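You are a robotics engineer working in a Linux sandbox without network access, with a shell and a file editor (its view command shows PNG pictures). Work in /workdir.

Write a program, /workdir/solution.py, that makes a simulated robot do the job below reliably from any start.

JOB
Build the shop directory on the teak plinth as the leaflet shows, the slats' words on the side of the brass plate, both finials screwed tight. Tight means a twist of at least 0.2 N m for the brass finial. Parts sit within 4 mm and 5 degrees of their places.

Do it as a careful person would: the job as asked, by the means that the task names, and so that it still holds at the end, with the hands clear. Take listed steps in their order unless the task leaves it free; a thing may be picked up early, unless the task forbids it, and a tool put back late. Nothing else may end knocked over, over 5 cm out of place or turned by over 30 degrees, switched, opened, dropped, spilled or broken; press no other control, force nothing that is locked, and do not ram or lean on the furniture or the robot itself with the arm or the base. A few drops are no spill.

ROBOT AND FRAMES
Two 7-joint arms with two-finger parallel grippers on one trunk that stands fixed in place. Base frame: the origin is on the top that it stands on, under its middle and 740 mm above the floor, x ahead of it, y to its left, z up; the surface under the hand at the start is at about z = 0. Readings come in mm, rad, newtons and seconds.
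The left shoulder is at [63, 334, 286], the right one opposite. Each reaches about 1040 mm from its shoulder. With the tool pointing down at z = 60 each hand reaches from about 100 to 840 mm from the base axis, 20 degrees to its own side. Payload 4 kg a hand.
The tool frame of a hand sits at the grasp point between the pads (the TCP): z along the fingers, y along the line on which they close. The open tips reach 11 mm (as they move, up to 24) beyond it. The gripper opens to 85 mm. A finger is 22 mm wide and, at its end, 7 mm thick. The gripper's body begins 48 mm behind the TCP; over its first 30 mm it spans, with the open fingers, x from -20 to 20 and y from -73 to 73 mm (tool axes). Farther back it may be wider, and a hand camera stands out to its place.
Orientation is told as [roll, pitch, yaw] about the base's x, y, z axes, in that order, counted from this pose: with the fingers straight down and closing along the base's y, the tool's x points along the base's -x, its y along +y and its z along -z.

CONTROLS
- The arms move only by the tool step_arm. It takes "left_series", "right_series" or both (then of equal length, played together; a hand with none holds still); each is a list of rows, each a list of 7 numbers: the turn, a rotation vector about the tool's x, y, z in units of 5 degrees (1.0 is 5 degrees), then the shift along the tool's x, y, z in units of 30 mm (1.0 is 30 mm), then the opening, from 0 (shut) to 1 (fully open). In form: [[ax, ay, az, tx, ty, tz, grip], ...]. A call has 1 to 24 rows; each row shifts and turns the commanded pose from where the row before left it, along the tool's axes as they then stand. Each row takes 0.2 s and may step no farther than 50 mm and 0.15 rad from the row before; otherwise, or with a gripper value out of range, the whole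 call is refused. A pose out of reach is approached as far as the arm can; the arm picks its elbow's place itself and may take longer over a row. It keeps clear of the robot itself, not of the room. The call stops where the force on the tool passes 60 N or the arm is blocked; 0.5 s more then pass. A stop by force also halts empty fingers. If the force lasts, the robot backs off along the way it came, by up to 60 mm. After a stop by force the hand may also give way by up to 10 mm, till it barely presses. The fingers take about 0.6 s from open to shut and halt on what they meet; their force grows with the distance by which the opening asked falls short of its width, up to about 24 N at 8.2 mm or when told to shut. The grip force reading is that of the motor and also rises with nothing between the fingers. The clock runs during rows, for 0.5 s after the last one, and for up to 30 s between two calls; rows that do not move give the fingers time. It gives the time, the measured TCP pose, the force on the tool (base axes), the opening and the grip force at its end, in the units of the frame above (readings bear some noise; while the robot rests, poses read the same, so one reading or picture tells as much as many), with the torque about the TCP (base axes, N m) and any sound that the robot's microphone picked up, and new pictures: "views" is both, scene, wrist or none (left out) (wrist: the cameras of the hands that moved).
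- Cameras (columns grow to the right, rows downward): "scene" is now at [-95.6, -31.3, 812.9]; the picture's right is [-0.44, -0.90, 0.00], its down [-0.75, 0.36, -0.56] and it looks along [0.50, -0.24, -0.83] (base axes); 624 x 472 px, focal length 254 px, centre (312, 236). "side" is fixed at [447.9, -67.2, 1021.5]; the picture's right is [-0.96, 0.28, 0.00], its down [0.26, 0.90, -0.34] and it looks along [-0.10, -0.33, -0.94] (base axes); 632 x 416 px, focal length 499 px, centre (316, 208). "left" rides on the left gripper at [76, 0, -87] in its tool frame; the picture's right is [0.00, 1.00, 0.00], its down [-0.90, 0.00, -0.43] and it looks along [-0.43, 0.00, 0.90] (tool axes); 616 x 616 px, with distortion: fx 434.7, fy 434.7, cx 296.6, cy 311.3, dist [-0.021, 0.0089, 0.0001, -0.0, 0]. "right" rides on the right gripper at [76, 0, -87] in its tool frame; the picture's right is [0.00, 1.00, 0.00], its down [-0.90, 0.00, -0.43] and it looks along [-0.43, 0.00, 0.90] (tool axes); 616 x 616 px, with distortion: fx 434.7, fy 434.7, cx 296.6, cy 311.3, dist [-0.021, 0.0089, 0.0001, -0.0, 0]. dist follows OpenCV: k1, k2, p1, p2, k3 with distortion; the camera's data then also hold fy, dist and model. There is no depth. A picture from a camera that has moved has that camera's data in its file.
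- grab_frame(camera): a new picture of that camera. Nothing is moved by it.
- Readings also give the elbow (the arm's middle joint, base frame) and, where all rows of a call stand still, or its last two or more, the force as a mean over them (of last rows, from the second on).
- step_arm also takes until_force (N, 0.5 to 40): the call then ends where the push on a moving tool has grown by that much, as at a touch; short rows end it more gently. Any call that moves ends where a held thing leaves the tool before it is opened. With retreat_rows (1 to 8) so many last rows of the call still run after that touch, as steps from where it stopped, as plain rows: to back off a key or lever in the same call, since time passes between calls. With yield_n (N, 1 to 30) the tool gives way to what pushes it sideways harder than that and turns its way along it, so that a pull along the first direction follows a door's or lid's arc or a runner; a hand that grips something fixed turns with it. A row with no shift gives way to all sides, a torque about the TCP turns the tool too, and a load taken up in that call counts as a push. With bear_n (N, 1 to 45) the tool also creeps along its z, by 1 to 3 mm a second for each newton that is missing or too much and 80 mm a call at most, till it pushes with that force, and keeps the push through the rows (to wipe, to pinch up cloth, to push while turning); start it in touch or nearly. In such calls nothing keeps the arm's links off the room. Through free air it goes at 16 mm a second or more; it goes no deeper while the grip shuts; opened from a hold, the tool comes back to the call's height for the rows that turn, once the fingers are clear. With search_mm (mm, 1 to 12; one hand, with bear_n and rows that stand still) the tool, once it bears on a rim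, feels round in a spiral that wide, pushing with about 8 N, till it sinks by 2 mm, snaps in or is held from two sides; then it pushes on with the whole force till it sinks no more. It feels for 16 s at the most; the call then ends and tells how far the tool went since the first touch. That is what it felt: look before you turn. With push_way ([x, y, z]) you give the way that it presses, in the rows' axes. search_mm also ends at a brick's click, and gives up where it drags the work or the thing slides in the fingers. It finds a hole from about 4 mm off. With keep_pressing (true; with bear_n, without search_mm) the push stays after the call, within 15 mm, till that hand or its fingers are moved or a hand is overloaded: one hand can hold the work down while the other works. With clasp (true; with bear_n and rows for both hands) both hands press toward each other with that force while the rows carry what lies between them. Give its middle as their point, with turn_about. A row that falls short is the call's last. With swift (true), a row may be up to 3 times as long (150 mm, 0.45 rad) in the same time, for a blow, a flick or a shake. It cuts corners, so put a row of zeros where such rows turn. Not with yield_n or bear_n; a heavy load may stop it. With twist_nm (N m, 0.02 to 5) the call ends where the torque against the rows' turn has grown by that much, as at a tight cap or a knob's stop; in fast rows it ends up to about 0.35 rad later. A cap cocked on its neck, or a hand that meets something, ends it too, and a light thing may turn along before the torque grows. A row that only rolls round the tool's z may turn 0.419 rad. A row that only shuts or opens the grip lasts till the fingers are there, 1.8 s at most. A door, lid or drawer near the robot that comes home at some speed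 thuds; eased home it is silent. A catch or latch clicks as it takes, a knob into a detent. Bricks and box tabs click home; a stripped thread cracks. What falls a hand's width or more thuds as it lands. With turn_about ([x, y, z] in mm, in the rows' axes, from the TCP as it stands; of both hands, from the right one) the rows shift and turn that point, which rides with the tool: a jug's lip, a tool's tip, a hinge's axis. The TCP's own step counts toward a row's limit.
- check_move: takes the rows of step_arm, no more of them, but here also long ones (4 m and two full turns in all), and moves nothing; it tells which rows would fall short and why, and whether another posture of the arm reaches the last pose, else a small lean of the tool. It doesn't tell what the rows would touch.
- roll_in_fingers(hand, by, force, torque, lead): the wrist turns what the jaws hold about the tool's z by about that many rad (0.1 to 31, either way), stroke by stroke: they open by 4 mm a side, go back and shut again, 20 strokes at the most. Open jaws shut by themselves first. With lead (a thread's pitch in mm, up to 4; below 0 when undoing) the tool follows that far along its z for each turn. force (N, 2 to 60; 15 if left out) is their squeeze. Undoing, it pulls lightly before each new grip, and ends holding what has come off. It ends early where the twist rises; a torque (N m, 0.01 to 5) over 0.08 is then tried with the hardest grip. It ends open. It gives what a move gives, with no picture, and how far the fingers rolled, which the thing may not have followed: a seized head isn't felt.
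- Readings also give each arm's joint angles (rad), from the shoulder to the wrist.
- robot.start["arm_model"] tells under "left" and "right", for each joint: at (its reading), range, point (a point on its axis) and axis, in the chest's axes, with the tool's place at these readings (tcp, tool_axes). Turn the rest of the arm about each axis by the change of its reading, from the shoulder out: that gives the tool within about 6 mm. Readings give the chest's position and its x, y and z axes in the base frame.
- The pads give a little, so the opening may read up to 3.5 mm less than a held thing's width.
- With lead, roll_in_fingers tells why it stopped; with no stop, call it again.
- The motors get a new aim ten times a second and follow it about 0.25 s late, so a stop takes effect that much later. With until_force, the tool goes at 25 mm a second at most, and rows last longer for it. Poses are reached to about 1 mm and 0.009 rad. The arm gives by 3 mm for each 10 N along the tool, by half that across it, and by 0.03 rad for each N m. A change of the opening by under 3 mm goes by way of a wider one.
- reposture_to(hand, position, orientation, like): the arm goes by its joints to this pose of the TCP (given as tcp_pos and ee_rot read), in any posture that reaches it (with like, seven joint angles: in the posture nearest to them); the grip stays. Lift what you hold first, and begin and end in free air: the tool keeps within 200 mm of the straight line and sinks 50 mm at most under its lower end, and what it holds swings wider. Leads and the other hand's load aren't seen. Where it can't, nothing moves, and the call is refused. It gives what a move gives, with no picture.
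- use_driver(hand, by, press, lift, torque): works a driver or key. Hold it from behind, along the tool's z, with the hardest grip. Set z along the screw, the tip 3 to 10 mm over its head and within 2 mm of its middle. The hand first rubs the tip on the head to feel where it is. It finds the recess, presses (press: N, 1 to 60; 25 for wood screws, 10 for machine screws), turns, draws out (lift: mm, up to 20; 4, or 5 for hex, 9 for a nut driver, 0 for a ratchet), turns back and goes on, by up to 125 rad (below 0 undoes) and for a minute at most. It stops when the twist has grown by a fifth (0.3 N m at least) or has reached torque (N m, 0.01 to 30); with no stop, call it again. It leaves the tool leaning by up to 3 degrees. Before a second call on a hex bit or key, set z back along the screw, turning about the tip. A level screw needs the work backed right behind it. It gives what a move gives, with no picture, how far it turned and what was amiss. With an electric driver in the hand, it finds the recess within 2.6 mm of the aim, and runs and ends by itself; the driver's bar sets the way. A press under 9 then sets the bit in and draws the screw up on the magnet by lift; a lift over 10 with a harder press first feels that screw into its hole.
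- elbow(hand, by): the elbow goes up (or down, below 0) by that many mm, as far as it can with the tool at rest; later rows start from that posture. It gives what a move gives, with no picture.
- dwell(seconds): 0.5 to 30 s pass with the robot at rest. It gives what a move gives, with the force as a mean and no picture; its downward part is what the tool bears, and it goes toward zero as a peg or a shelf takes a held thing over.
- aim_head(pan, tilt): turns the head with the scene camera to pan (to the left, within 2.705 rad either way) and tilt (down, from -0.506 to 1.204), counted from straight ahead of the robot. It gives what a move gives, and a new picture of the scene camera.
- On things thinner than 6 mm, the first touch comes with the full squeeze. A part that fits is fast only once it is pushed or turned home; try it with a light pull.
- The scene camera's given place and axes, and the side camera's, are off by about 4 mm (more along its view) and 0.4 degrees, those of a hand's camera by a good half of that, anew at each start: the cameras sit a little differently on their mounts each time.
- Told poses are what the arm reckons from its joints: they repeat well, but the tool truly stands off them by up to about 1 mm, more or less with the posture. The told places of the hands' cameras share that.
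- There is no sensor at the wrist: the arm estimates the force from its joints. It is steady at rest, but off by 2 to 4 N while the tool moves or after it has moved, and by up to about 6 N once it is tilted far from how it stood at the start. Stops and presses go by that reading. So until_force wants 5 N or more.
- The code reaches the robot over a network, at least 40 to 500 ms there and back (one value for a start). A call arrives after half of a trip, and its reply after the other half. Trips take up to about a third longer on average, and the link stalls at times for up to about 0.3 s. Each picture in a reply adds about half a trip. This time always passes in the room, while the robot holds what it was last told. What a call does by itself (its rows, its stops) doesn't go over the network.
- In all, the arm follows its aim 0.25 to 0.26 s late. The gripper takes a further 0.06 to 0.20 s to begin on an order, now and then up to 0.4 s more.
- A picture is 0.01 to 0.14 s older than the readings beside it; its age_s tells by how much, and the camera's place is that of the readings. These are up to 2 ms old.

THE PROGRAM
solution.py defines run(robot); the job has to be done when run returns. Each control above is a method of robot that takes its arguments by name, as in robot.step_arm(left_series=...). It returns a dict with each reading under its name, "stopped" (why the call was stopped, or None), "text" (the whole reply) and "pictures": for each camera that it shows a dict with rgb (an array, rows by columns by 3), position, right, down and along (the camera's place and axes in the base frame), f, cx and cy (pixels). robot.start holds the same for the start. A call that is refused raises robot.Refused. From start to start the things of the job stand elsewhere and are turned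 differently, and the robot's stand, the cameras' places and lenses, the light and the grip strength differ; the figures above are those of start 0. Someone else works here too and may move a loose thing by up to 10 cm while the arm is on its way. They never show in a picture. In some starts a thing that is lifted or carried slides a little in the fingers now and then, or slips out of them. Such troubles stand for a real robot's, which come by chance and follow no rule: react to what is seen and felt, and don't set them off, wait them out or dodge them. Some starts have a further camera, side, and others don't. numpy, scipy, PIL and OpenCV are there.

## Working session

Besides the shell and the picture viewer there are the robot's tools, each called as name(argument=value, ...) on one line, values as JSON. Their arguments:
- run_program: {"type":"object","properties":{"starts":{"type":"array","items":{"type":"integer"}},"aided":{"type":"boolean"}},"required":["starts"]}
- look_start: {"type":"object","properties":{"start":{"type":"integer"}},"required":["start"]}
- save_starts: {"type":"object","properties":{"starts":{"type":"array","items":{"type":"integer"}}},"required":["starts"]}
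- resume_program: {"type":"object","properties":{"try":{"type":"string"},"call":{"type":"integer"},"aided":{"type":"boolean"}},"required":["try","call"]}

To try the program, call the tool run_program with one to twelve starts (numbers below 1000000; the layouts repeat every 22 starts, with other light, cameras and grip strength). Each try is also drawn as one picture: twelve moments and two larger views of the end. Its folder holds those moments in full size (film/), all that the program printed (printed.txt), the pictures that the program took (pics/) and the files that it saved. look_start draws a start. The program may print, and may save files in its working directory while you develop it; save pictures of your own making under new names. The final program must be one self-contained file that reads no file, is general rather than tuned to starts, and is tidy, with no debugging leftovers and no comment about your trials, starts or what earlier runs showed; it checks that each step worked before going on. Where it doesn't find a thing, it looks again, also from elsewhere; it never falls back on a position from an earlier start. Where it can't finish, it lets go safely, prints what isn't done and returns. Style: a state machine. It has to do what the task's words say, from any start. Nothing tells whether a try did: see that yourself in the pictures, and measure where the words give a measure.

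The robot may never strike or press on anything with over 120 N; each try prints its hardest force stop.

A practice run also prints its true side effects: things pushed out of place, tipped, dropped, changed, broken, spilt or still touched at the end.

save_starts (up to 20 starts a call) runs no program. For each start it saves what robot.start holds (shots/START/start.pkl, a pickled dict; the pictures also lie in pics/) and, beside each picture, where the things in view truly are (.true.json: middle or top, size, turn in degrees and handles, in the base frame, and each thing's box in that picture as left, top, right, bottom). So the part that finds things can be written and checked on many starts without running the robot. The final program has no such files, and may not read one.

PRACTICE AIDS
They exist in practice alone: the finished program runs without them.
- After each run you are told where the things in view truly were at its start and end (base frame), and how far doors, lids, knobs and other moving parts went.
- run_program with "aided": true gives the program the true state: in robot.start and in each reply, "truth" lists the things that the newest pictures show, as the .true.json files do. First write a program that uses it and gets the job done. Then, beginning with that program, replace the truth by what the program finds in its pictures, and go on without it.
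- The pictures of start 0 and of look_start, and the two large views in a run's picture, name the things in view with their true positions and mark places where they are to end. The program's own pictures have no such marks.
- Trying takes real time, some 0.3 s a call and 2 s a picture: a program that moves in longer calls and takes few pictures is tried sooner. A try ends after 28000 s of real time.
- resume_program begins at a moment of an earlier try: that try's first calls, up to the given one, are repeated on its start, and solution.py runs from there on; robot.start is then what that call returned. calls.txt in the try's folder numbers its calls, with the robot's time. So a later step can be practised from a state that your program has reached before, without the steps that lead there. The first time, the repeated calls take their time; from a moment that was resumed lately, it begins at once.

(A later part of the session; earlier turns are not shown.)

```bash
cd /workdir && cat src/a_geom.py src/b_view.py src/c_hand.py
```

```text
import contextlib
import copy
import enum
import functools
import itertools
import math

import cv2
import numpy as np
from scipy.ndimage import maximum_filter1d
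from scipy.spatial.distance import cdist
from scipy.spatial.transform import Rotation

# ---------------------------------------------------------------- geometry

UP = np.array([0.0, 0.0, 1.0])
TOOL_DOWN = np.diag([-1.0, 1.0, -1.0])


def vec(*values):
    return np.array(values, float)


def norm(v):
    return float(np.linalg.norm(v))


def unit(v):
    return np.asarray(v, float) / norm(v)


def wrap(angle, period=2 * math.pi):
    return (angle + period / 2) % period - period / 2


def heading(v):
    return math.atan2(v[1], v[0])


def direction(yaw):
    return vec(math.cos(yaw), math.sin(yaw), 0)


def at_height(point, z):
    return vec(point[0], point[1], z)


def angle_between(a, b):
    return math.acos(max(-1.0, min(1.0, float(np.dot(a, b)) / (norm(a) * norm(b)))))


def hexagons(spacing, rings):
    """The origin and rings of evenly spaced level points around it, the nearest first."""
    steps = [(a, b) for a, b in itertools.product(range(-rings, rings + 1), repeat=2) if abs(a + b) <= rings]
    points = [spacing * (a * direction(0) + b * direction(math.pi / 3)) for a, b in steps]
    return sorted(points, key=lambda point: (round(norm(point), 3), heading(point)))


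def turn(rotvec):
    return cv2.Rodrigues(np.array(rotvec, float))[0]


def turn_onto(a, b):
    """The smallest turn that lays the direction a along b."""
    axis = np.cross(a, b)
    if norm(axis) < 1e-6:
        axis = np.cross(a, np.roll(a, 1) * [1, 2, 3])
    return turn(unit(axis) * angle_between(a, b))


def rotvec_of(matrix):
    return Rotation.from_matrix(matrix).as_rotvec()


class Pose:
    """A rigid frame: origin p in mm and axes R as columns."""

    def __init__(self, p=(0, 0, 0), R=None):
        self.p = np.array(p, float)
        self.R = np.eye(3) if R is None else np.array(R, float)

    @staticmethod
    def upright(p, yaw):
        return Pose(p, turn(UP * yaw))

    def __matmul__(self, other):
        if isinstance(other, Pose):
            return Pose(self.p + self.R @ other.p, self.R @ other.R)
        return np.asarray(other, float) @ self.R.T + self.p

    def inverse(self):
        return Pose(-self.R.T @ self.p, self.R.T)

    def shifted(self, by):
        return Pose(self.p + by, self.R)

    def nudged(self, step):
        """Moved by a shift (mm) and a rotation vector, both along its own axes."""
        return self @ Pose(step[:3], turn(step[3:]))

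    def turned(self, rotvec, about):
        """Turned by a rotation vector about a point, both in the parent frame."""
        R = turn(rotvec)
        return Pose(about + R @ (self.p - about), R @ self.R)

    def toward(self, other, share):
        return Pose(self.p + share * (other.p - self.p), turn(share * rotvec_of(other.R @ self.R.T)) @ self.R)

    def backed(self, by):
        """Drawn back along its own z."""
        return self.shifted(-by * self.R[:, 2])

    def angle_to(self, other):
        return math.acos(max(-1.0, min(1.0, (np.sum(self.R * other.R) - 1) / 2)))

    @property
    def top(self):
        """The one of its six axis directions that points most nearly up."""
        axis = np.abs(self.R[2]).argmax()
        return np.eye(3)[axis] * np.sign(self.R[2, axis])

    @property
    def tilt(self):
        return angle_between(self.R @ self.top, UP)

    def levelled(self):
        return Pose(self.p, turn_onto(self.R @ self.top, UP) @ self.R)

    @property
    def yaw(self):
        return heading(self.R[:, 0])

    @property
    def lean(self):
        """For a tool: how far its fingers point from straight down."""
        return angle_between(self.R[:, 2], -UP)


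def tool_down(p, side, lean=0.0):
    """A tool pose with the fingers down and the camera toward the heading side.

    A positive lean swings the wrist away from the camera, which then looks more steeply down.
    """
    return Pose(p, turn(UP * (side + math.pi)) @ TOOL_DOWN @ turn([0, lean, 0]))


# ---------------------------------------------------------------- pictures

CAMERA_TILT = math.asin(0.4304)
CAMERA_MOUNT = Pose([76, 0, -87], np.array([
    [0, 1, 0],
    [-math.cos(CAMERA_TILT), 0, -math.sin(CAMERA_TILT)],
    [-math.sin(CAMERA_TILT), 0, math.cos(CAMERA_TILT)]]).T)

TABLE_HUE = vec(0.31, -0.32)


def above(value, edge, blur=0.03):
    return np.clip((value - edge) / (2 * blur) + 0.5, 0, 1)


def hue_and_level(rgb):
    """The logarithms of red and blue against green, and of green itself."""
    level = np.log(cv2.GaussianBlur(rgb, (0, 0), 0.9) + 4)
    return level[..., [0, 2]] - level[..., 1:2], level[..., 1]


def commonest_hue(hues, guess, reach):
    bins = np.arange(-reach, reach + 0.005, 0.01)
    counts = cv2.GaussianBlur(np.histogram2d(*(hues - guess).T, (bins, bins))[0], (0, 0), 1.5)
    if counts.sum() <= 0.08 * len(hues):
        return guess
    return guess + bins[list(np.unravel_index(counts.argmax(), counts.shape))] + 0.005


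def tint(hue, free):
    """How the colour of the light drifts over a picture, followed along the smooth table from where its hue is 0."""
    small, shown = (cv2.resize(np.float32(image), None, fx=0.25, fy=0.25, interpolation=cv2.INTER_AREA)
                    for image in (hue, free))
    smooth = (np.linalg.norm(cv2.morphologyEx(small, cv2.MORPH_GRADIENT, np.ones((3, 3))), axis=2) < 0.07) * shown
    drift = np.zeros_like(small)
    for _ in range(20):
        alike = np.linalg.norm(small - drift, axis=2) < 0.03
        table = cv2.morphologyEx(smooth * alike, cv2.MORPH_OPEN, np.ones((3, 3)))
        sums = np.dstack([small * table[..., None], table])
        sums = cv2.GaussianBlur(sums, (0, 0), 4) + 0.1 * cv2.blur(sums, (61, 61))
        drift = np.clip(sums[..., :2] / (sums[..., 2:] + 0.002), -0.12, 0.12)
    return cv2.resize(drift, hue.shape[1::-1])


def colour_maps(rgb, free, table_hue):
    """How much each pixel looks like each colour, from 0 to 1. The table serves as the grey card."""
    hue, level = hue_and_level(rgb)
    hue = hue - commonest_hue(hue[free > 0], table_hue, 0.04)
    hue = hue - tint(hue, free)
    bare = 1 - above(np.linalg.norm(hue, axis=2), 0.06, 0.015)
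    light = level - np.median(level[bare * free >= min(0.5, (bare * free).max())])
    red, blue = hue[..., 0] + TABLE_HUE[0], hue[..., 1] + TABLE_HUE[1]
    grey = 1 - above(np.hypot(red - 0.02, blue), 0.15)
    maps = {
        "bare": bare,
        "grey": grey,
        "white": grey * above(light, 0.1, 0.2),
        "black": grey * (1 - above(light, 0.35, 0.1)),
        "red": above(red, 0.36) * above(blue, -0.2),
        "yellow": above(-blue, 0.45) * (1 - above(red, 0.3)),
        "green": above(-red, 0.1) * (1 - above(blue, 0.0)),
        "blue": above(blue, 0.13) * (1 - above(red, 0.05)),
        "brass": above(-blue - 0.6 * red, 0.38, 0.05) * above(red, 0.05),
        "teak": np.maximum(above(blue, -0.27) * above(-blue, 0.04) * above(red, 0.16) * (1 - above(red, 0.38)),
                           above(red, 0.42) * above(-blue, 0.25) * above(-light, 0.4, 0.1)),
        "pine": above(-hue[..., 0], 0.04, 0.015) * above(hue[..., 0], -0.14) * (1 - above(abs(hue[..., 1]), 0.12)),
        "light": light,
    }
    return {name: np.asarray(image, np.float32) for name, image in maps.items()}


class View:
    """A picture with its camera. A hand camera's view also knows the tool's pose."""

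    def __init__(self, picture, mount=None, opening=None, table_hue=TABLE_HUE):
        self.table_hue = table_hue
        self.rgb = np.asarray(picture["rgb"], np.float32)[..., :3]
        axes = np.array([picture["right"], picture["down"], picture["along"]], float).T
        self.camera = Pose(picture["position"], turn(rotvec_of(axes)))
        self.focal = vec(picture["f"], picture.get("fy", picture["f"]))
        self.centre = vec(picture["cx"], picture["cy"])
        self.dist = np.array(picture.get("dist", np.zeros(5)), float)
        self.tone = cv2.GaussianBlur(np.log(self.rgb + 20), (0, 0), 0.6)
        self.free = np.ones(self.rgb.shape[:2], np.float32)
        if mount is not None:
            self.tool = self.camera @ CAMERA_MOUNT.inverse()
            self.camera = self.tool @ mount
            if opening is not None:
                for corners in finger_hulls(opening):
                    self.hide(self.tool @ corners)

    def maps(self):
        return colour_maps(self.rgb, self.free, self.table_hue)

    def from_tool(self):
        """The same view with the tool's frame in place of the room's."""
        view = copy.copy(self)
        view.camera = self.tool.inverse() @ self.camera
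        return view

    def project(self, points):
        local = (np.asarray(points, float) - self.camera.p) @ self.camera.R
        xy = local[..., :2] / np.maximum(local[..., 2:], 1e-3)
        r2 = np.minimum((xy ** 2).sum(-1, keepdims=True), 4.0)
        return self.centre + self.focal * xy * (1 + self.dist[0] * r2 + self.dist[1] * r2 ** 2)

    def ray(self, pixel):
        bent = (np.asarray(pixel, float) - self.centre) / self.focal
        xy = bent
        for _ in range(3):
            r2 = xy @ xy
            xy = bent / (1 + self.dist[0] * r2 + self.dist[1] * r2 ** 2)
        return unit(self.camera.R @ [xy[0], xy[1], 1])

    def on_level(self, pixel, z):
        ray = self.ray(pixel)
        return self.camera.p + ray * (z - self.camera.p[2]) / ray[2]

    def hide(self, corners):
        """Leaves out of all measurements what a convex body covers."""
        pixels = np.clip(self.project(corners), -5000, 5000).astype(np.int32)
        cv2.fillConvexPoly(self.free, cv2.convexHull(pixels), 0.0)

    def sample(self, image, pixels):
        pixels = np.clip(pixels, -5000, 5000).astype(np.float32)
        grid = pixels.reshape(-1, pixels.shape[-2], 2)
        values = cv2.remap(image, grid[..., 0], grid[..., 1], cv2.INTER_LINEAR)
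        return values.reshape(pixels.shape[:-1] + image.shape[2:])

    def read(self, colour, points):
        """A colour map's values at points in the room, and which of these are in sight."""
        pixels = self.project(points)
        return self.sample(self.maps[colour], pixels), self.sample(self.free, pixels) > 0.99


class Edges:
    """Straight edges of a part, cut into pieces of a few points each."""

    POINTS = 6

    def __init__(self, segments, piece=8.0, dark=0):
        """Each segment is (start, end), followed by the normals of the faces that may show it.

        With dark = 1 the picture is known to get darker along the last normal, with -1 lighter.
        """
        points, along, faces = [], [], []
        for start, end, *normals in segments:
            start, end = np.array(start, float), np.array(end, float)
            count = max(1, round(norm(end - start) / piece))
            share = (np.arange(count * self.POINTS) + 0.5) / (count * self.POINTS)
            points.append((start + share[:, None] * (end - start)).reshape(count, self.POINTS, 3))
            along += [unit(end - start)] * count
            faces += [[normals[0], normals[-1]] if normals else np.zeros((2, 3))] * count
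        self.points = np.concatenate(points)
        self.along = np.array(along)
        self.faces = np.array(faces, float)
        self.darker = dark * self.faces[:, 1]

    def __add__(self, other):
        both = copy.copy(self)
        for name in ("points", "along", "faces", "darker"):
            setattr(both, name, np.concatenate([getattr(self, name), getattr(other, name)]))
        return both

    def facing(self, eye):
        sight = eye - self.points.mean(1)
        sight /= np.linalg.norm(sight, axis=1, keepdims=True)
        return (np.einsum("nkj,nj->nk", self.faces, sight).max(1) > 0.03) | ~self.faces.any((1, 2))


def edge_profiles(view, edges, pose, reach):
    """For each piece in sight: its index, its normal in the picture and the contrast along that."""
    points = pose @ edges.points
    pixels = view.project(points)
    along, darker = (view.project(points.mean(1) + 0.1 * way @ pose.R.T) - view.project(points.mean(1))
                     for way in (edges.along, edges.darker))
    normal = along[:, ::-1] * [1, -1] / (np.linalg.norm(along, axis=1, keepdims=True) + 1e-9)
    shown = (view.sample(view.free, pixels).min(1) > 0.99) & edges.facing(pose.inverse() @ view.camera.p)
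    index = np.flatnonzero(shown)
    offsets = np.arange(-2 * round(reach) - 4, 2 * round(reach) + 5) / 2
    if not len(index):
        return index, normal[index], offsets[2:-2], np.zeros((0, len(offsets) - 4))
    probes = pixels[index, :, None] + normal[index, None, None] * offsets[:, None]
    profile = view.sample(view.tone, probes).mean(1)
    usable = view.sample(view.free, probes).min(1) > 0.99
    step = profile[:, 4:] - profile[:, :-4]
    right_way = np.sign((darker * normal).sum(1))[index, None] * step.sum(2) <= 0
    contrast = np.linalg.norm(step, axis=2) * (usable[:, 4:] & usable[:, :-4] & right_way)
    return index, normal[index], offsets[2:-2], contrast


def edge_score(views, edges, pose, reach=1):
    """How well the pictures bear out the edges at a pose, from 0 to 1."""
    contrast = np.concatenate([edge_profiles(view, edges, pose, reach)[3].max(1, initial=0) for view in views])
    return float(np.tanh(contrast / 0.25).sum() / max(len(contrast), 4))


def fit_edges(views, edges, pose, sigma, reaches=(6, 4, 2, 2), faint=0.04):
    """Pulls a pose onto the edges in the pictures.

    sigma tells how far each of the six freedoms (along the part's axes) may go; 0 locks it.
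    Returns the pose and the share of the pieces in sight that lie on an edge.
    """
    sigma = np.array(sigma, float)
    loose = np.flatnonzero(sigma)
    basis = np.eye(6)[:, loose] * sigma[loose]
    state = np.zeros(len(loose))
    middles = edges.points.mean(1)
    share = 0.0
    for reach in reaches:
        current = pose.nudged(basis @ state)
        slopes, gaps, weights = [], [], []
        for view in views:
            index, normal, offsets, contrast = edge_profiles(view, edges, current, reach)
            if not len(index):
                continue
            inner = contrast[:, 1:-1]
            peaks = (inner >= contrast[:, :-2]) & (inner >= contrast[:, 2:])
            appeal = np.sqrt(inner) * peaks * np.exp(-0.5 * (offsets[1:-1] / reach) ** 2)
            best = appeal.argmax(1) + 1
            before, top, after = (contrast[np.arange(len(index)), best + k] for k in (-1, 0, 1))
            found = (appeal.max(1) > 0) & (top > faint)
            gaps.append(offsets[best] + 0.25 * (after - before) / (2 * top - before - after + 1e-6) * found)
            weights.append(found * np.tanh(top / (4 * faint)))
            here = view.project(current @ middles[index])
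            slopes.append(np.stack([
                ((view.project(pose.nudged(basis @ (state + 0.01 * e)) @ middles[index]) - here)
                 * normal).sum(1) / 0.01 for e in np.eye(len(loose))], 1))
        if not gaps:
            return pose, 0.0
        slopes, gaps, weights = np.concatenate(slopes), np.concatenate(gaps), np.concatenate(weights)
        step = np.zeros(len(loose))
        for scale in np.geomspace(reach, max(0.5, reach / 6), 8):
            trust = weights / (1 + ((gaps - slopes @ step) / scale) ** 2) ** 2 / 0.5 ** 2
            step = np.linalg.solve(slopes.T @ (slopes * trust[:, None]) + np.eye(len(loose)),
                                   slopes.T @ (trust * gaps) - state)
        state += step
        share = float(((np.abs(gaps - slopes @ step) < 1.0) & (weights > 0)).mean())
    return pose.nudged(basis @ state), share


# ---------------------------------------------------------------- the gripper as its camera sees it

FULL_OPENING = 85.2


def box(xs, ys, zs):
    return np.array(list(itertools.product(xs, ys, zs)), float)


def tip_reach(opening):
    """How far the fingertips stand beyond the TCP."""
    return float(np.interp(opening, [0, 22, 45, 65, FULL_OPENING], [24, 23.8, 21.8, 17.8, 10.6]))


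def finger_hulls(opening):
    """Convex bodies, in the tool frame, that cover the gripper with a small margin."""
    tip, gap = tip_reach(opening), opening / 2
    hulls = [box([-22, 22], [-40, 40], [-48, -80])]
    for side in (-1, 1):
        hulls.append(box([-12, 12], [side * (gap - 0.8), side * (gap + 8)], [tip + 0.5, tip - 40]))
        hulls.append(box([-9, 9], [side * (gap + 6), side * (gap + 15)], [tip - 4, tip - 45]))
        hulls.append(np.vstack([box([-20, 20], [side * (gap + 1), side * (gap + 30)], [tip - 38]),
                                box([-20, 20], [side * 3, side * 75], [-75])]))
    return hulls


def pad_edges():
    """The edges of the fully open pads, in the tool frame."""
    segments = []
    for side in (-1, 1):
        face, rubber, back = (side * (FULL_OPENING / 2 + depth) for depth in (0, 1.37, 6.48))
        segments += [((7, face, 10.64), (-7, face, 10.64)),
                     ((-11, face, 4), (-11, face, -19)),
                     ((11, back, 3), (11, back, -25)),
                     ((11, rubber, 6), (11, rubber, -25)),
                     ((8.43, rubber, 10.64), (8.43, back - side * 0.5, 10.64)),
                     ((11, rubber + side * 0.6, -26.9), (11, back - side * 0.5, -26.9))]
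    return Edges(segments, 4)


def find_mount(picture):
    """The camera's true place on its hand, from a picture of the open pads, or None."""
    view, pads = View(picture, CAMERA_MOUNT), pad_edges()
    shifts = itertools.product(np.arange(-7.5, 8, 1.5), np.arange(-6, 6.5, 1.0), np.arange(-10, 11, 2.0))
    guesses = sorted((view.tool.nudged(vec(*shift, 0, 0, 0)) for shift in shifts),
                     key=lambda tool: -edge_score([view], pads, tool, 1.5))
    fits = [fit_edges([view], pads, tool, [3, 3, 3, 0.004, 0.004, 0.004], (5, 3, 2, 2, 2))
            for tool in guesses[:8]]
    tool, share = max(fits, key=lambda fit: fit[1])
    return tool.inverse() @ view.camera if share > 0.85 else None


def find_table_hue(pictures, mount):
    """The hue of the table in front of the trunk, as this camera renders it."""
    spots = box(np.arange(120, 450, 6), np.arange(-480, 0, 6), [0])
    hues = []
    for picture in pictures:
        view = View(picture, mount, FULL_OPENING)
        pixels = view.project(spots)
        hues.append(view.sample(hue_and_level(view.rgb)[0], pixels)[view.sample(view.free, pixels) > 0.99])
    return commonest_hue(np.concatenate(hues), TABLE_HUE, 0.6)


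@functools.lru_cache(maxsize=None)
def hand_points(opening):
    """Points on the hand and wrist, in the tool frame, for judging clearances."""
    tip, gap = tip_reach(opening), opening / 2
    points = []
    for side in (-1, 1):
        points += [box([-9, 0, 9], [side * gap, side * (gap + 7)], [tip]),
                   box([-11, 0, 11], [side * gap, side * (gap + 7)], [tip - 5, tip - 14]),
                   box([-11, 11], [side * gap, side * (gap + 15)], [tip - 24, tip - 36]),
                   box([-20, 0, 20], [side * (gap + 10), side * (gap + 28)], [tip - 48]),
                   box([-20, 0, 20], [side * 12, side * 38, side * max(63, gap + 31)], [-48, -75])]
    points += [box([-51, -35], [-20, 0, 20], [-82, -118]),
               box([62, 80, 98], [-22, 0, 22], [-82, -113]),
               box([87], [-45, 0, 45], [-135, -162])]
    points += [[vec(0, 0, -height) + 46 * direction(k * math.pi / 4) for k in range(8)]
               for height in range(115, 370, 50)]
    return np.vstack(points)
```

```bash
cd /workdir && cat src/d_find.py; cat t64.py; cat dev.py; cat ed.py; cat lg.sh
```

```text
# ---------------------------------------------------------------- finding things by their colour


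def level_grid(centre, radius, cell, z):
    steps = np.arange(-round(radius / cell), round(radius / cell) + 1) * cell
    return np.stack(np.meshgrid(centre[0] + steps, centre[1] + steps, [z]), -1)[:, :, 0]


def plan_view(views, colour, grid):
    """A colour's mean over the views at each point of the grid."""
    total, count = np.zeros((2, *grid.shape[:-1]), np.float32)
    for view in views:
        value, shown = view.read(colour, grid)
        total += value * shown
        count += shown
    return total / np.maximum(count, 1)


def find_patches(views, colour, length, width, z, centre, radius, allowed, count=3):
    """The places and headings on a level where a rectangle of that colour stands out best."""
    cell, border = (5.0, 15.0) if width > 50 else (2.5, 10.0)
    grid = level_grid(centre, radius + length / 2 + border, cell, z)
    image = plan_view(views, colour, grid)
    size, middle = image.shape, (len(image) - 1) / 2
    along, across, strip = (2 * round(side / cell / 2 - 0.4) + 1 for side in (length, width, border))
    best, headings = np.full(size, -1, np.float32), np.zeros(size)
    for yaw in np.arange(0, math.pi, min(0.5, 1.1 * min(width, 25) / length)) if length > width else (0, 0.5, 1):
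        spin = cv2.getRotationMatrix2D((middle, middle), math.degrees(yaw), 1)
        level = cv2.warpAffine(image, spin, size)
        sides, ends = cv2.blur(level, (along, strip)), cv2.blur(level, (strip, across))
        score = cv2.blur(level, (along, across)) - 0.4 * sum(
            np.roll(sides, s * ((across + strip) // 2 + 2), 0) + np.roll(ends, s * ((along + strip) // 2 + 2), 1)
            for s in (-1, 1))
        score = cv2.warpAffine(score, spin, size, flags=cv2.WARP_INVERSE_MAP)
        headings[score > best] = yaw
        best = np.maximum(best, score)
    best[~allowed(grid) | (np.linalg.norm((grid - centre)[..., :2], axis=2) > radius)] = -1
    patches = []
    for _ in range(count):
        row, column = np.unravel_index(best.argmax(), size)
        if best[row, column] > 0.12:
            patches.append((grid[row, column], headings[row, column]))
        cv2.circle(best, (int(column), int(row)), round(max(0.2 * length, 20) / cell), -1, -1)
    return patches


def cover(view, thing, pose, rim_width=0):
    """The pixels that a thing would cover, as masks of those sure and those allowed to show its colour.

    With rim_width the second mask is a rim around the thing. Also returns the masks' window in the picture.
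    """
    sure, whole = ([np.clip(view.project(points), -2000, 2000) for points in bodies]
                   for bodies in (thing.lit(pose), thing.bodies(pose)))
    pixels = np.vstack(whole)
    low = np.clip(pixels.min(0) - 2 * rim_width - 1, 0, view.free.shape[::-1]).astype(int)
    high = np.clip(pixels.max(0) + 2 * rim_width + 2, 0, view.free.shape[::-1]).astype(int)
    window = np.s_[low[1]:high[1], low[0]:high[0]]
    masks = np.zeros((2, *view.free[window].shape), np.uint8)
    if masks.size:
        for mask, outlines in zip(masks, (sure, whole)):
            for outline in outlines:
                cv2.fillConvexPoly(mask, cv2.convexHull(np.round((outline - low) * 16).astype(np.int32)), 1, shift=4)
        if rim_width:
            inner = cv2.dilate(masks[1], np.ones((3, 3), np.uint8), iterations=rim_width)
            masks[1] = cv2.dilate(inner, np.ones((3, 3), np.uint8), iterations=rim_width) - inner
    return masks * view.free[window], window


def evidence(views, thing, pose):
    """Pixels of the right colour that the thing would cover, less those that should have it and do not."""
    total = 0.0
    for view in views:
        (sure, allowed), window = cover(view, thing, pose)
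        colour = view.maps[thing.colour][window]
        total += float((sure * (0.7 * colour - 0.4) + 0.3 * allowed * colour).sum())
    return total


def likeness(views, thing, pose):
    """The share of the thing that shows its colour, less the share of its surroundings that does."""
    coloured, area = np.zeros(2), np.full(2, 30.0)
    for view in views:
        masks, window = cover(view, thing, pose, 4)
        coloured += (masks * view.maps[thing.colour][window]).sum((1, 2))
        area += masks.sum((1, 2))
    return float(coloured / area @ [1, -1])


def climb(merit, pose, moves, rounds=7):
    """Shifts and turns a pose, by shrinking moves in the room's axes, to where its merit is highest."""
    best, chance = merit(pose), np.random.default_rng(0)
    for scale in np.geomspace(1, 0.06, rounds):
        mixed = np.linalg.qr(chance.normal(size=(len(moves),) * 2))[0] @ moves
        for move in np.vstack([moves, mixed]) * scale:
            for sign in (1, -1):
                start = best
                for _ in range(6):
                    trial = pose.turned(sign * move[3:], pose.p).shifted(sign * move[:3])
                    score = merit(trial)
                    if score <= best:
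                        break
                    pose, best = trial, score
                if best > start:
                    break
    return pose


def candidates(views, thing, centre, radius, room, rests=None):
    """The poses in which the thing might be resting, the likeliest first."""
    relief, found = room.relief(without=[thing]), []
    for attitude, floor in rests or thing.rests:
        length, width, lift = thing.patch(attitude)
        z = floor + thing.half_height(attitude) + lift
        allowed = lambda grid: room.could_rest(relief, grid, floor)
        for place, yaw in find_patches(views, thing.colour, length, width, z, centre, radius, allowed):
            pose = thing.resting(place, yaw, attitude, floor)
            pose = climb(functools.partial(evidence, views, thing), pose, thing.moves(pose), 3)
            if not room.taken(thing, pose):
                found.append((likeness(views, thing, pose), pose))
    return [pose for score, pose in sorted(found, key=lambda entry: -entry[0]) if score > 0.12]
from dev import *
V=Views('028_start229');last=None
for i,d in enumerate(V.d):
    t=[t for t in d['truth'] if 'leaflet' in t['name']]
    if t and (t[0]['centre'],t[0]['yaw'])!=last: last=(t[0]['centre'],t[0]['yaw']);print(i,d['n'],t[0])
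    elif t and i>70 and i<92: print('  seen',i,d['n'])
d=[d for d in snaps('028_start229') if d['n']<=541][-1];job=job_of(d);im=mapimg(job)
def px(p): return (int((p[0]-MAP_CORNER[0])/FINE),int(im.shape[0]-(p[1]-MAP_CORNER[1])/FINE))
t=[t for t in V.d[0]['truth']+V.d[3]['truth'] if 'leaflet' in t['name']][0]
P=Pose.upright(t['centre'],D(t['yaw']));c=P@corners(vec(*t['size']))[[0,2,6,4]]
cv2.polylines(im,[np.array([px(p) for p in c])],True,(255,255,255),1)
cv2.imwrite('tmp/m.png',np.hstack([cv2.resize(im[100:560,130:550],None,fx=2,fy=2,interpolation=0),cv2.resize(bgr(V[82]),(920,920))]))
import glob,pickle,re,zlib,sys,time
for f in sorted(glob.glob('src/*.py')): exec(compile((open('src/a_geom.py').read().split('# ---')[0] if 0 else '')+open(f).read(),f,'exec'))
from mont import mont
D=math.radians
np.set_printoptions(precision=2,suppress=True,linewidth=170)
def stream(f):
    with open(f,'rb') as h:
        while True:
            try: yield pickle.load(h)
            except EOFError: return
PO=lambda x:None if x is None else Pose(*x)
def mk(d):
    v=View.__new__(View);v.rgb=(cv2.imdecode(d['jpg'],1) if 'jpg' in d else d['rgb']).astype(np.float32);v.camera=Pose(*d['cam']);v.tool=Pose(*d['tool']);v.focal=d['focal'];v.centre=d['centre'];v.dist=d['dist']
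    v.table_hue=d.get('table_hue',TABLE_HUE);v.tone=cv2.GaussianBlur(np.log(v.rgb+20),(0,0),0.6);v.free=np.ones(v.rgb.shape[:2],np.float32);v.x=d
    if 'free' in d: v.free=d['free'].astype(np.float32)
    else:
        for c in finger_hulls(d['opening']): v.hide(v.tool@c)
    v.things={k:PO(p) for k,p in d.get('things',{}).items()}
    return v
def R(run): return sorted(glob.glob('runs/%s*'%run))[0]
class Views:
    def __init__(s,run): s.d=list(stream(R(run)+'/views.pkl'))
    def __getitem__(s,i): return [mk(s.d[k]) for k in i] if isinstance(i,(list,tuple,range)) else mk(s.d[i])
    def where(s,**k): return [i for i,d in enumerate(s.d) if all((b in (d[a] or '')) if isinstance(b,str) else d[a]==b for a,b in k.items())]
def snaps(run): return [pickle.loads(zlib.decompress(z)) for z in stream(R(run)+'/snaps.pkl')]
def bgr(v): return np.ascontiguousarray(v.rgb[...,::-1]).astype(np.uint8)
def draw(view,items,scale=1):
    im=bgr(view)
    if scale!=1: im=cv2.resize(im,None,fx=scale,fy=scale,interpolation=cv2.INTER_CUBIC)
    for E,P in items:
        pts=E.points[E.facing(P.inverse()@view.camera.p)][:,::2].reshape(-1,3) if isinstance(E,Edges) else E
        for uv in view.project(P@pts):
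            x,y=np.round((uv+.5)*scale-.5).astype(int)
            if 0<=x<im.shape[1] and 0<=y<im.shape[0]: im[y,x]=(0,255,0)
    return im
def crop(v,items,p,half,scale):
    im=draw(v,items,scale);c=(np.clip(v.project(p),0,615)*scale).astype(int);h=int(half*scale)
    im=cv2.copyMakeBorder(im,h,h,h,h,0);return im[c[1]:c[1]+2*h,c[0]:c[0]+2*h].copy()
class FakeRobot:
    Refused=Trouble
    start=pickle.load(open('shots/0/start.pkl','rb'))
def job_of(d):
    job=Job(FakeRobot());by={t.name:t for t in job.room.things}
    for k,(p,f,r,*e) in d['things'].items(): by[k].pose,by[k].fitted,by[k].read,by[k].handled,by[k].tight=PO(p),f,r,*(e or (1,0))
    for k,v in d['room'].items(): setattr(job.room,k,v)
    job.room.bound=job.room.bound.astype(np.float32)
    if 'explained' in d['room']: job.room.claims={'old':d['room']['explained']}
    for a in job.arms:
        e=d['arms'][a.side];a.mount,a.table_hue,a.grip,a.load,a.held,a.aim,a.shoulder=PO(e['mount']),e['hue'],e['grip'],by.get(e['load']),PO(e['held']),PO(e['aim']),e['shoulder'];a.pose=a.aim
    job.part=by.get(d['part']);job.by=by;return job
def show(P): return 'None' if P is None else '%s y%.1f t%.1f %s'%(np.round(P.p,1),math.degrees(P.yaw),math.degrees(P.tilt),''.join('%s%s'%('+' if v>0 else '-',c) for v,c in zip(P.top,'xyz') if v))
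def mapimg(job):
    h=job.room.relief().layers[0];im=cv2.applyColorMap(np.clip(np.sqrt(h/300)*255,0,255).astype(np.uint8),cv2.COLORMAP_TURBO);im[h>1000]=90
    im[(cv2.resize(job.room.table.astype(np.uint8),None,fx=4,fy=4,interpolation=0)==0)&(h==0)]=200
    return np.ascontiguousarray(im[::-1])
cols=dict(bare=(60,60,60),pine=(120,170,170),teak=(30,70,150),white=(255,255,255),black=(120,0,120),red=(0,0,255),yellow=(0,255,255),green=(0,255,0),blue=(255,0,0),brass=(0,160,255))
def paint(v):
    im=np.zeros(v.rgb.shape,np.float32)
    for k,c in cols.items():
        m=v.maps[k][...,None];im=im*(1-m)+m*np.array(c)
    return im.astype(np.uint8)
def sub(f,a,b,n=1):
    f='src/'+[x for x in __import__('os').listdir('src') if x.startswith(f)][0] if len(f)==1 else f
    s=open(f).read()
    assert s.count(a)>=1,(f,'missing',a[:60])
    assert n==0 or s.count(a)==n,(f,'count',s.count(a),a[:60])
    open(f,'w').write(s.replace(a,b))
def between(f,a,b,new):
    f='src/'+[x for x in __import__('os').listdir('src') if x.startswith(f)][0] if len(f)==1 else f
    s=open(f).read();assert s.count(a)==1,(f,s.count(a),a);i=s.index(a);j=s.index(b,i+1) if b else len(s)
    open(f,'w').write(s[:i]+new+s[j:])
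# usage: lg.sh RUN FROM_CALL TO_CALL
python - "$@" <<'P'
import sys,re,glob
f=sorted(glob.glob('runs/%s*'%sys.argv[1]))[0];a,b=int(sys.argv[2]),int(sys.argv[3]);n=0;no=0
for l in open(f+'/log.txt'):
    m=re.match(r'== \w+ call (\d+)',l)
    if m: n=int(m.group(1))
    if a<=n<b:
        if l.startswith('   no '):
            no+=1
            if no>1: continue
            l=re.sub(r'nothing was moved|would fall short','',l)
        else:
            if no>1: print('   (%d no)'%no)
            no=0
        if l.startswith('   el ') and len(sys.argv)<5: continue
        if l.startswith('   STOP') and 'changed by as much' in l or l.startswith('== CHOOSE'): continue
        print(l.rstrip()[:175])
P
```

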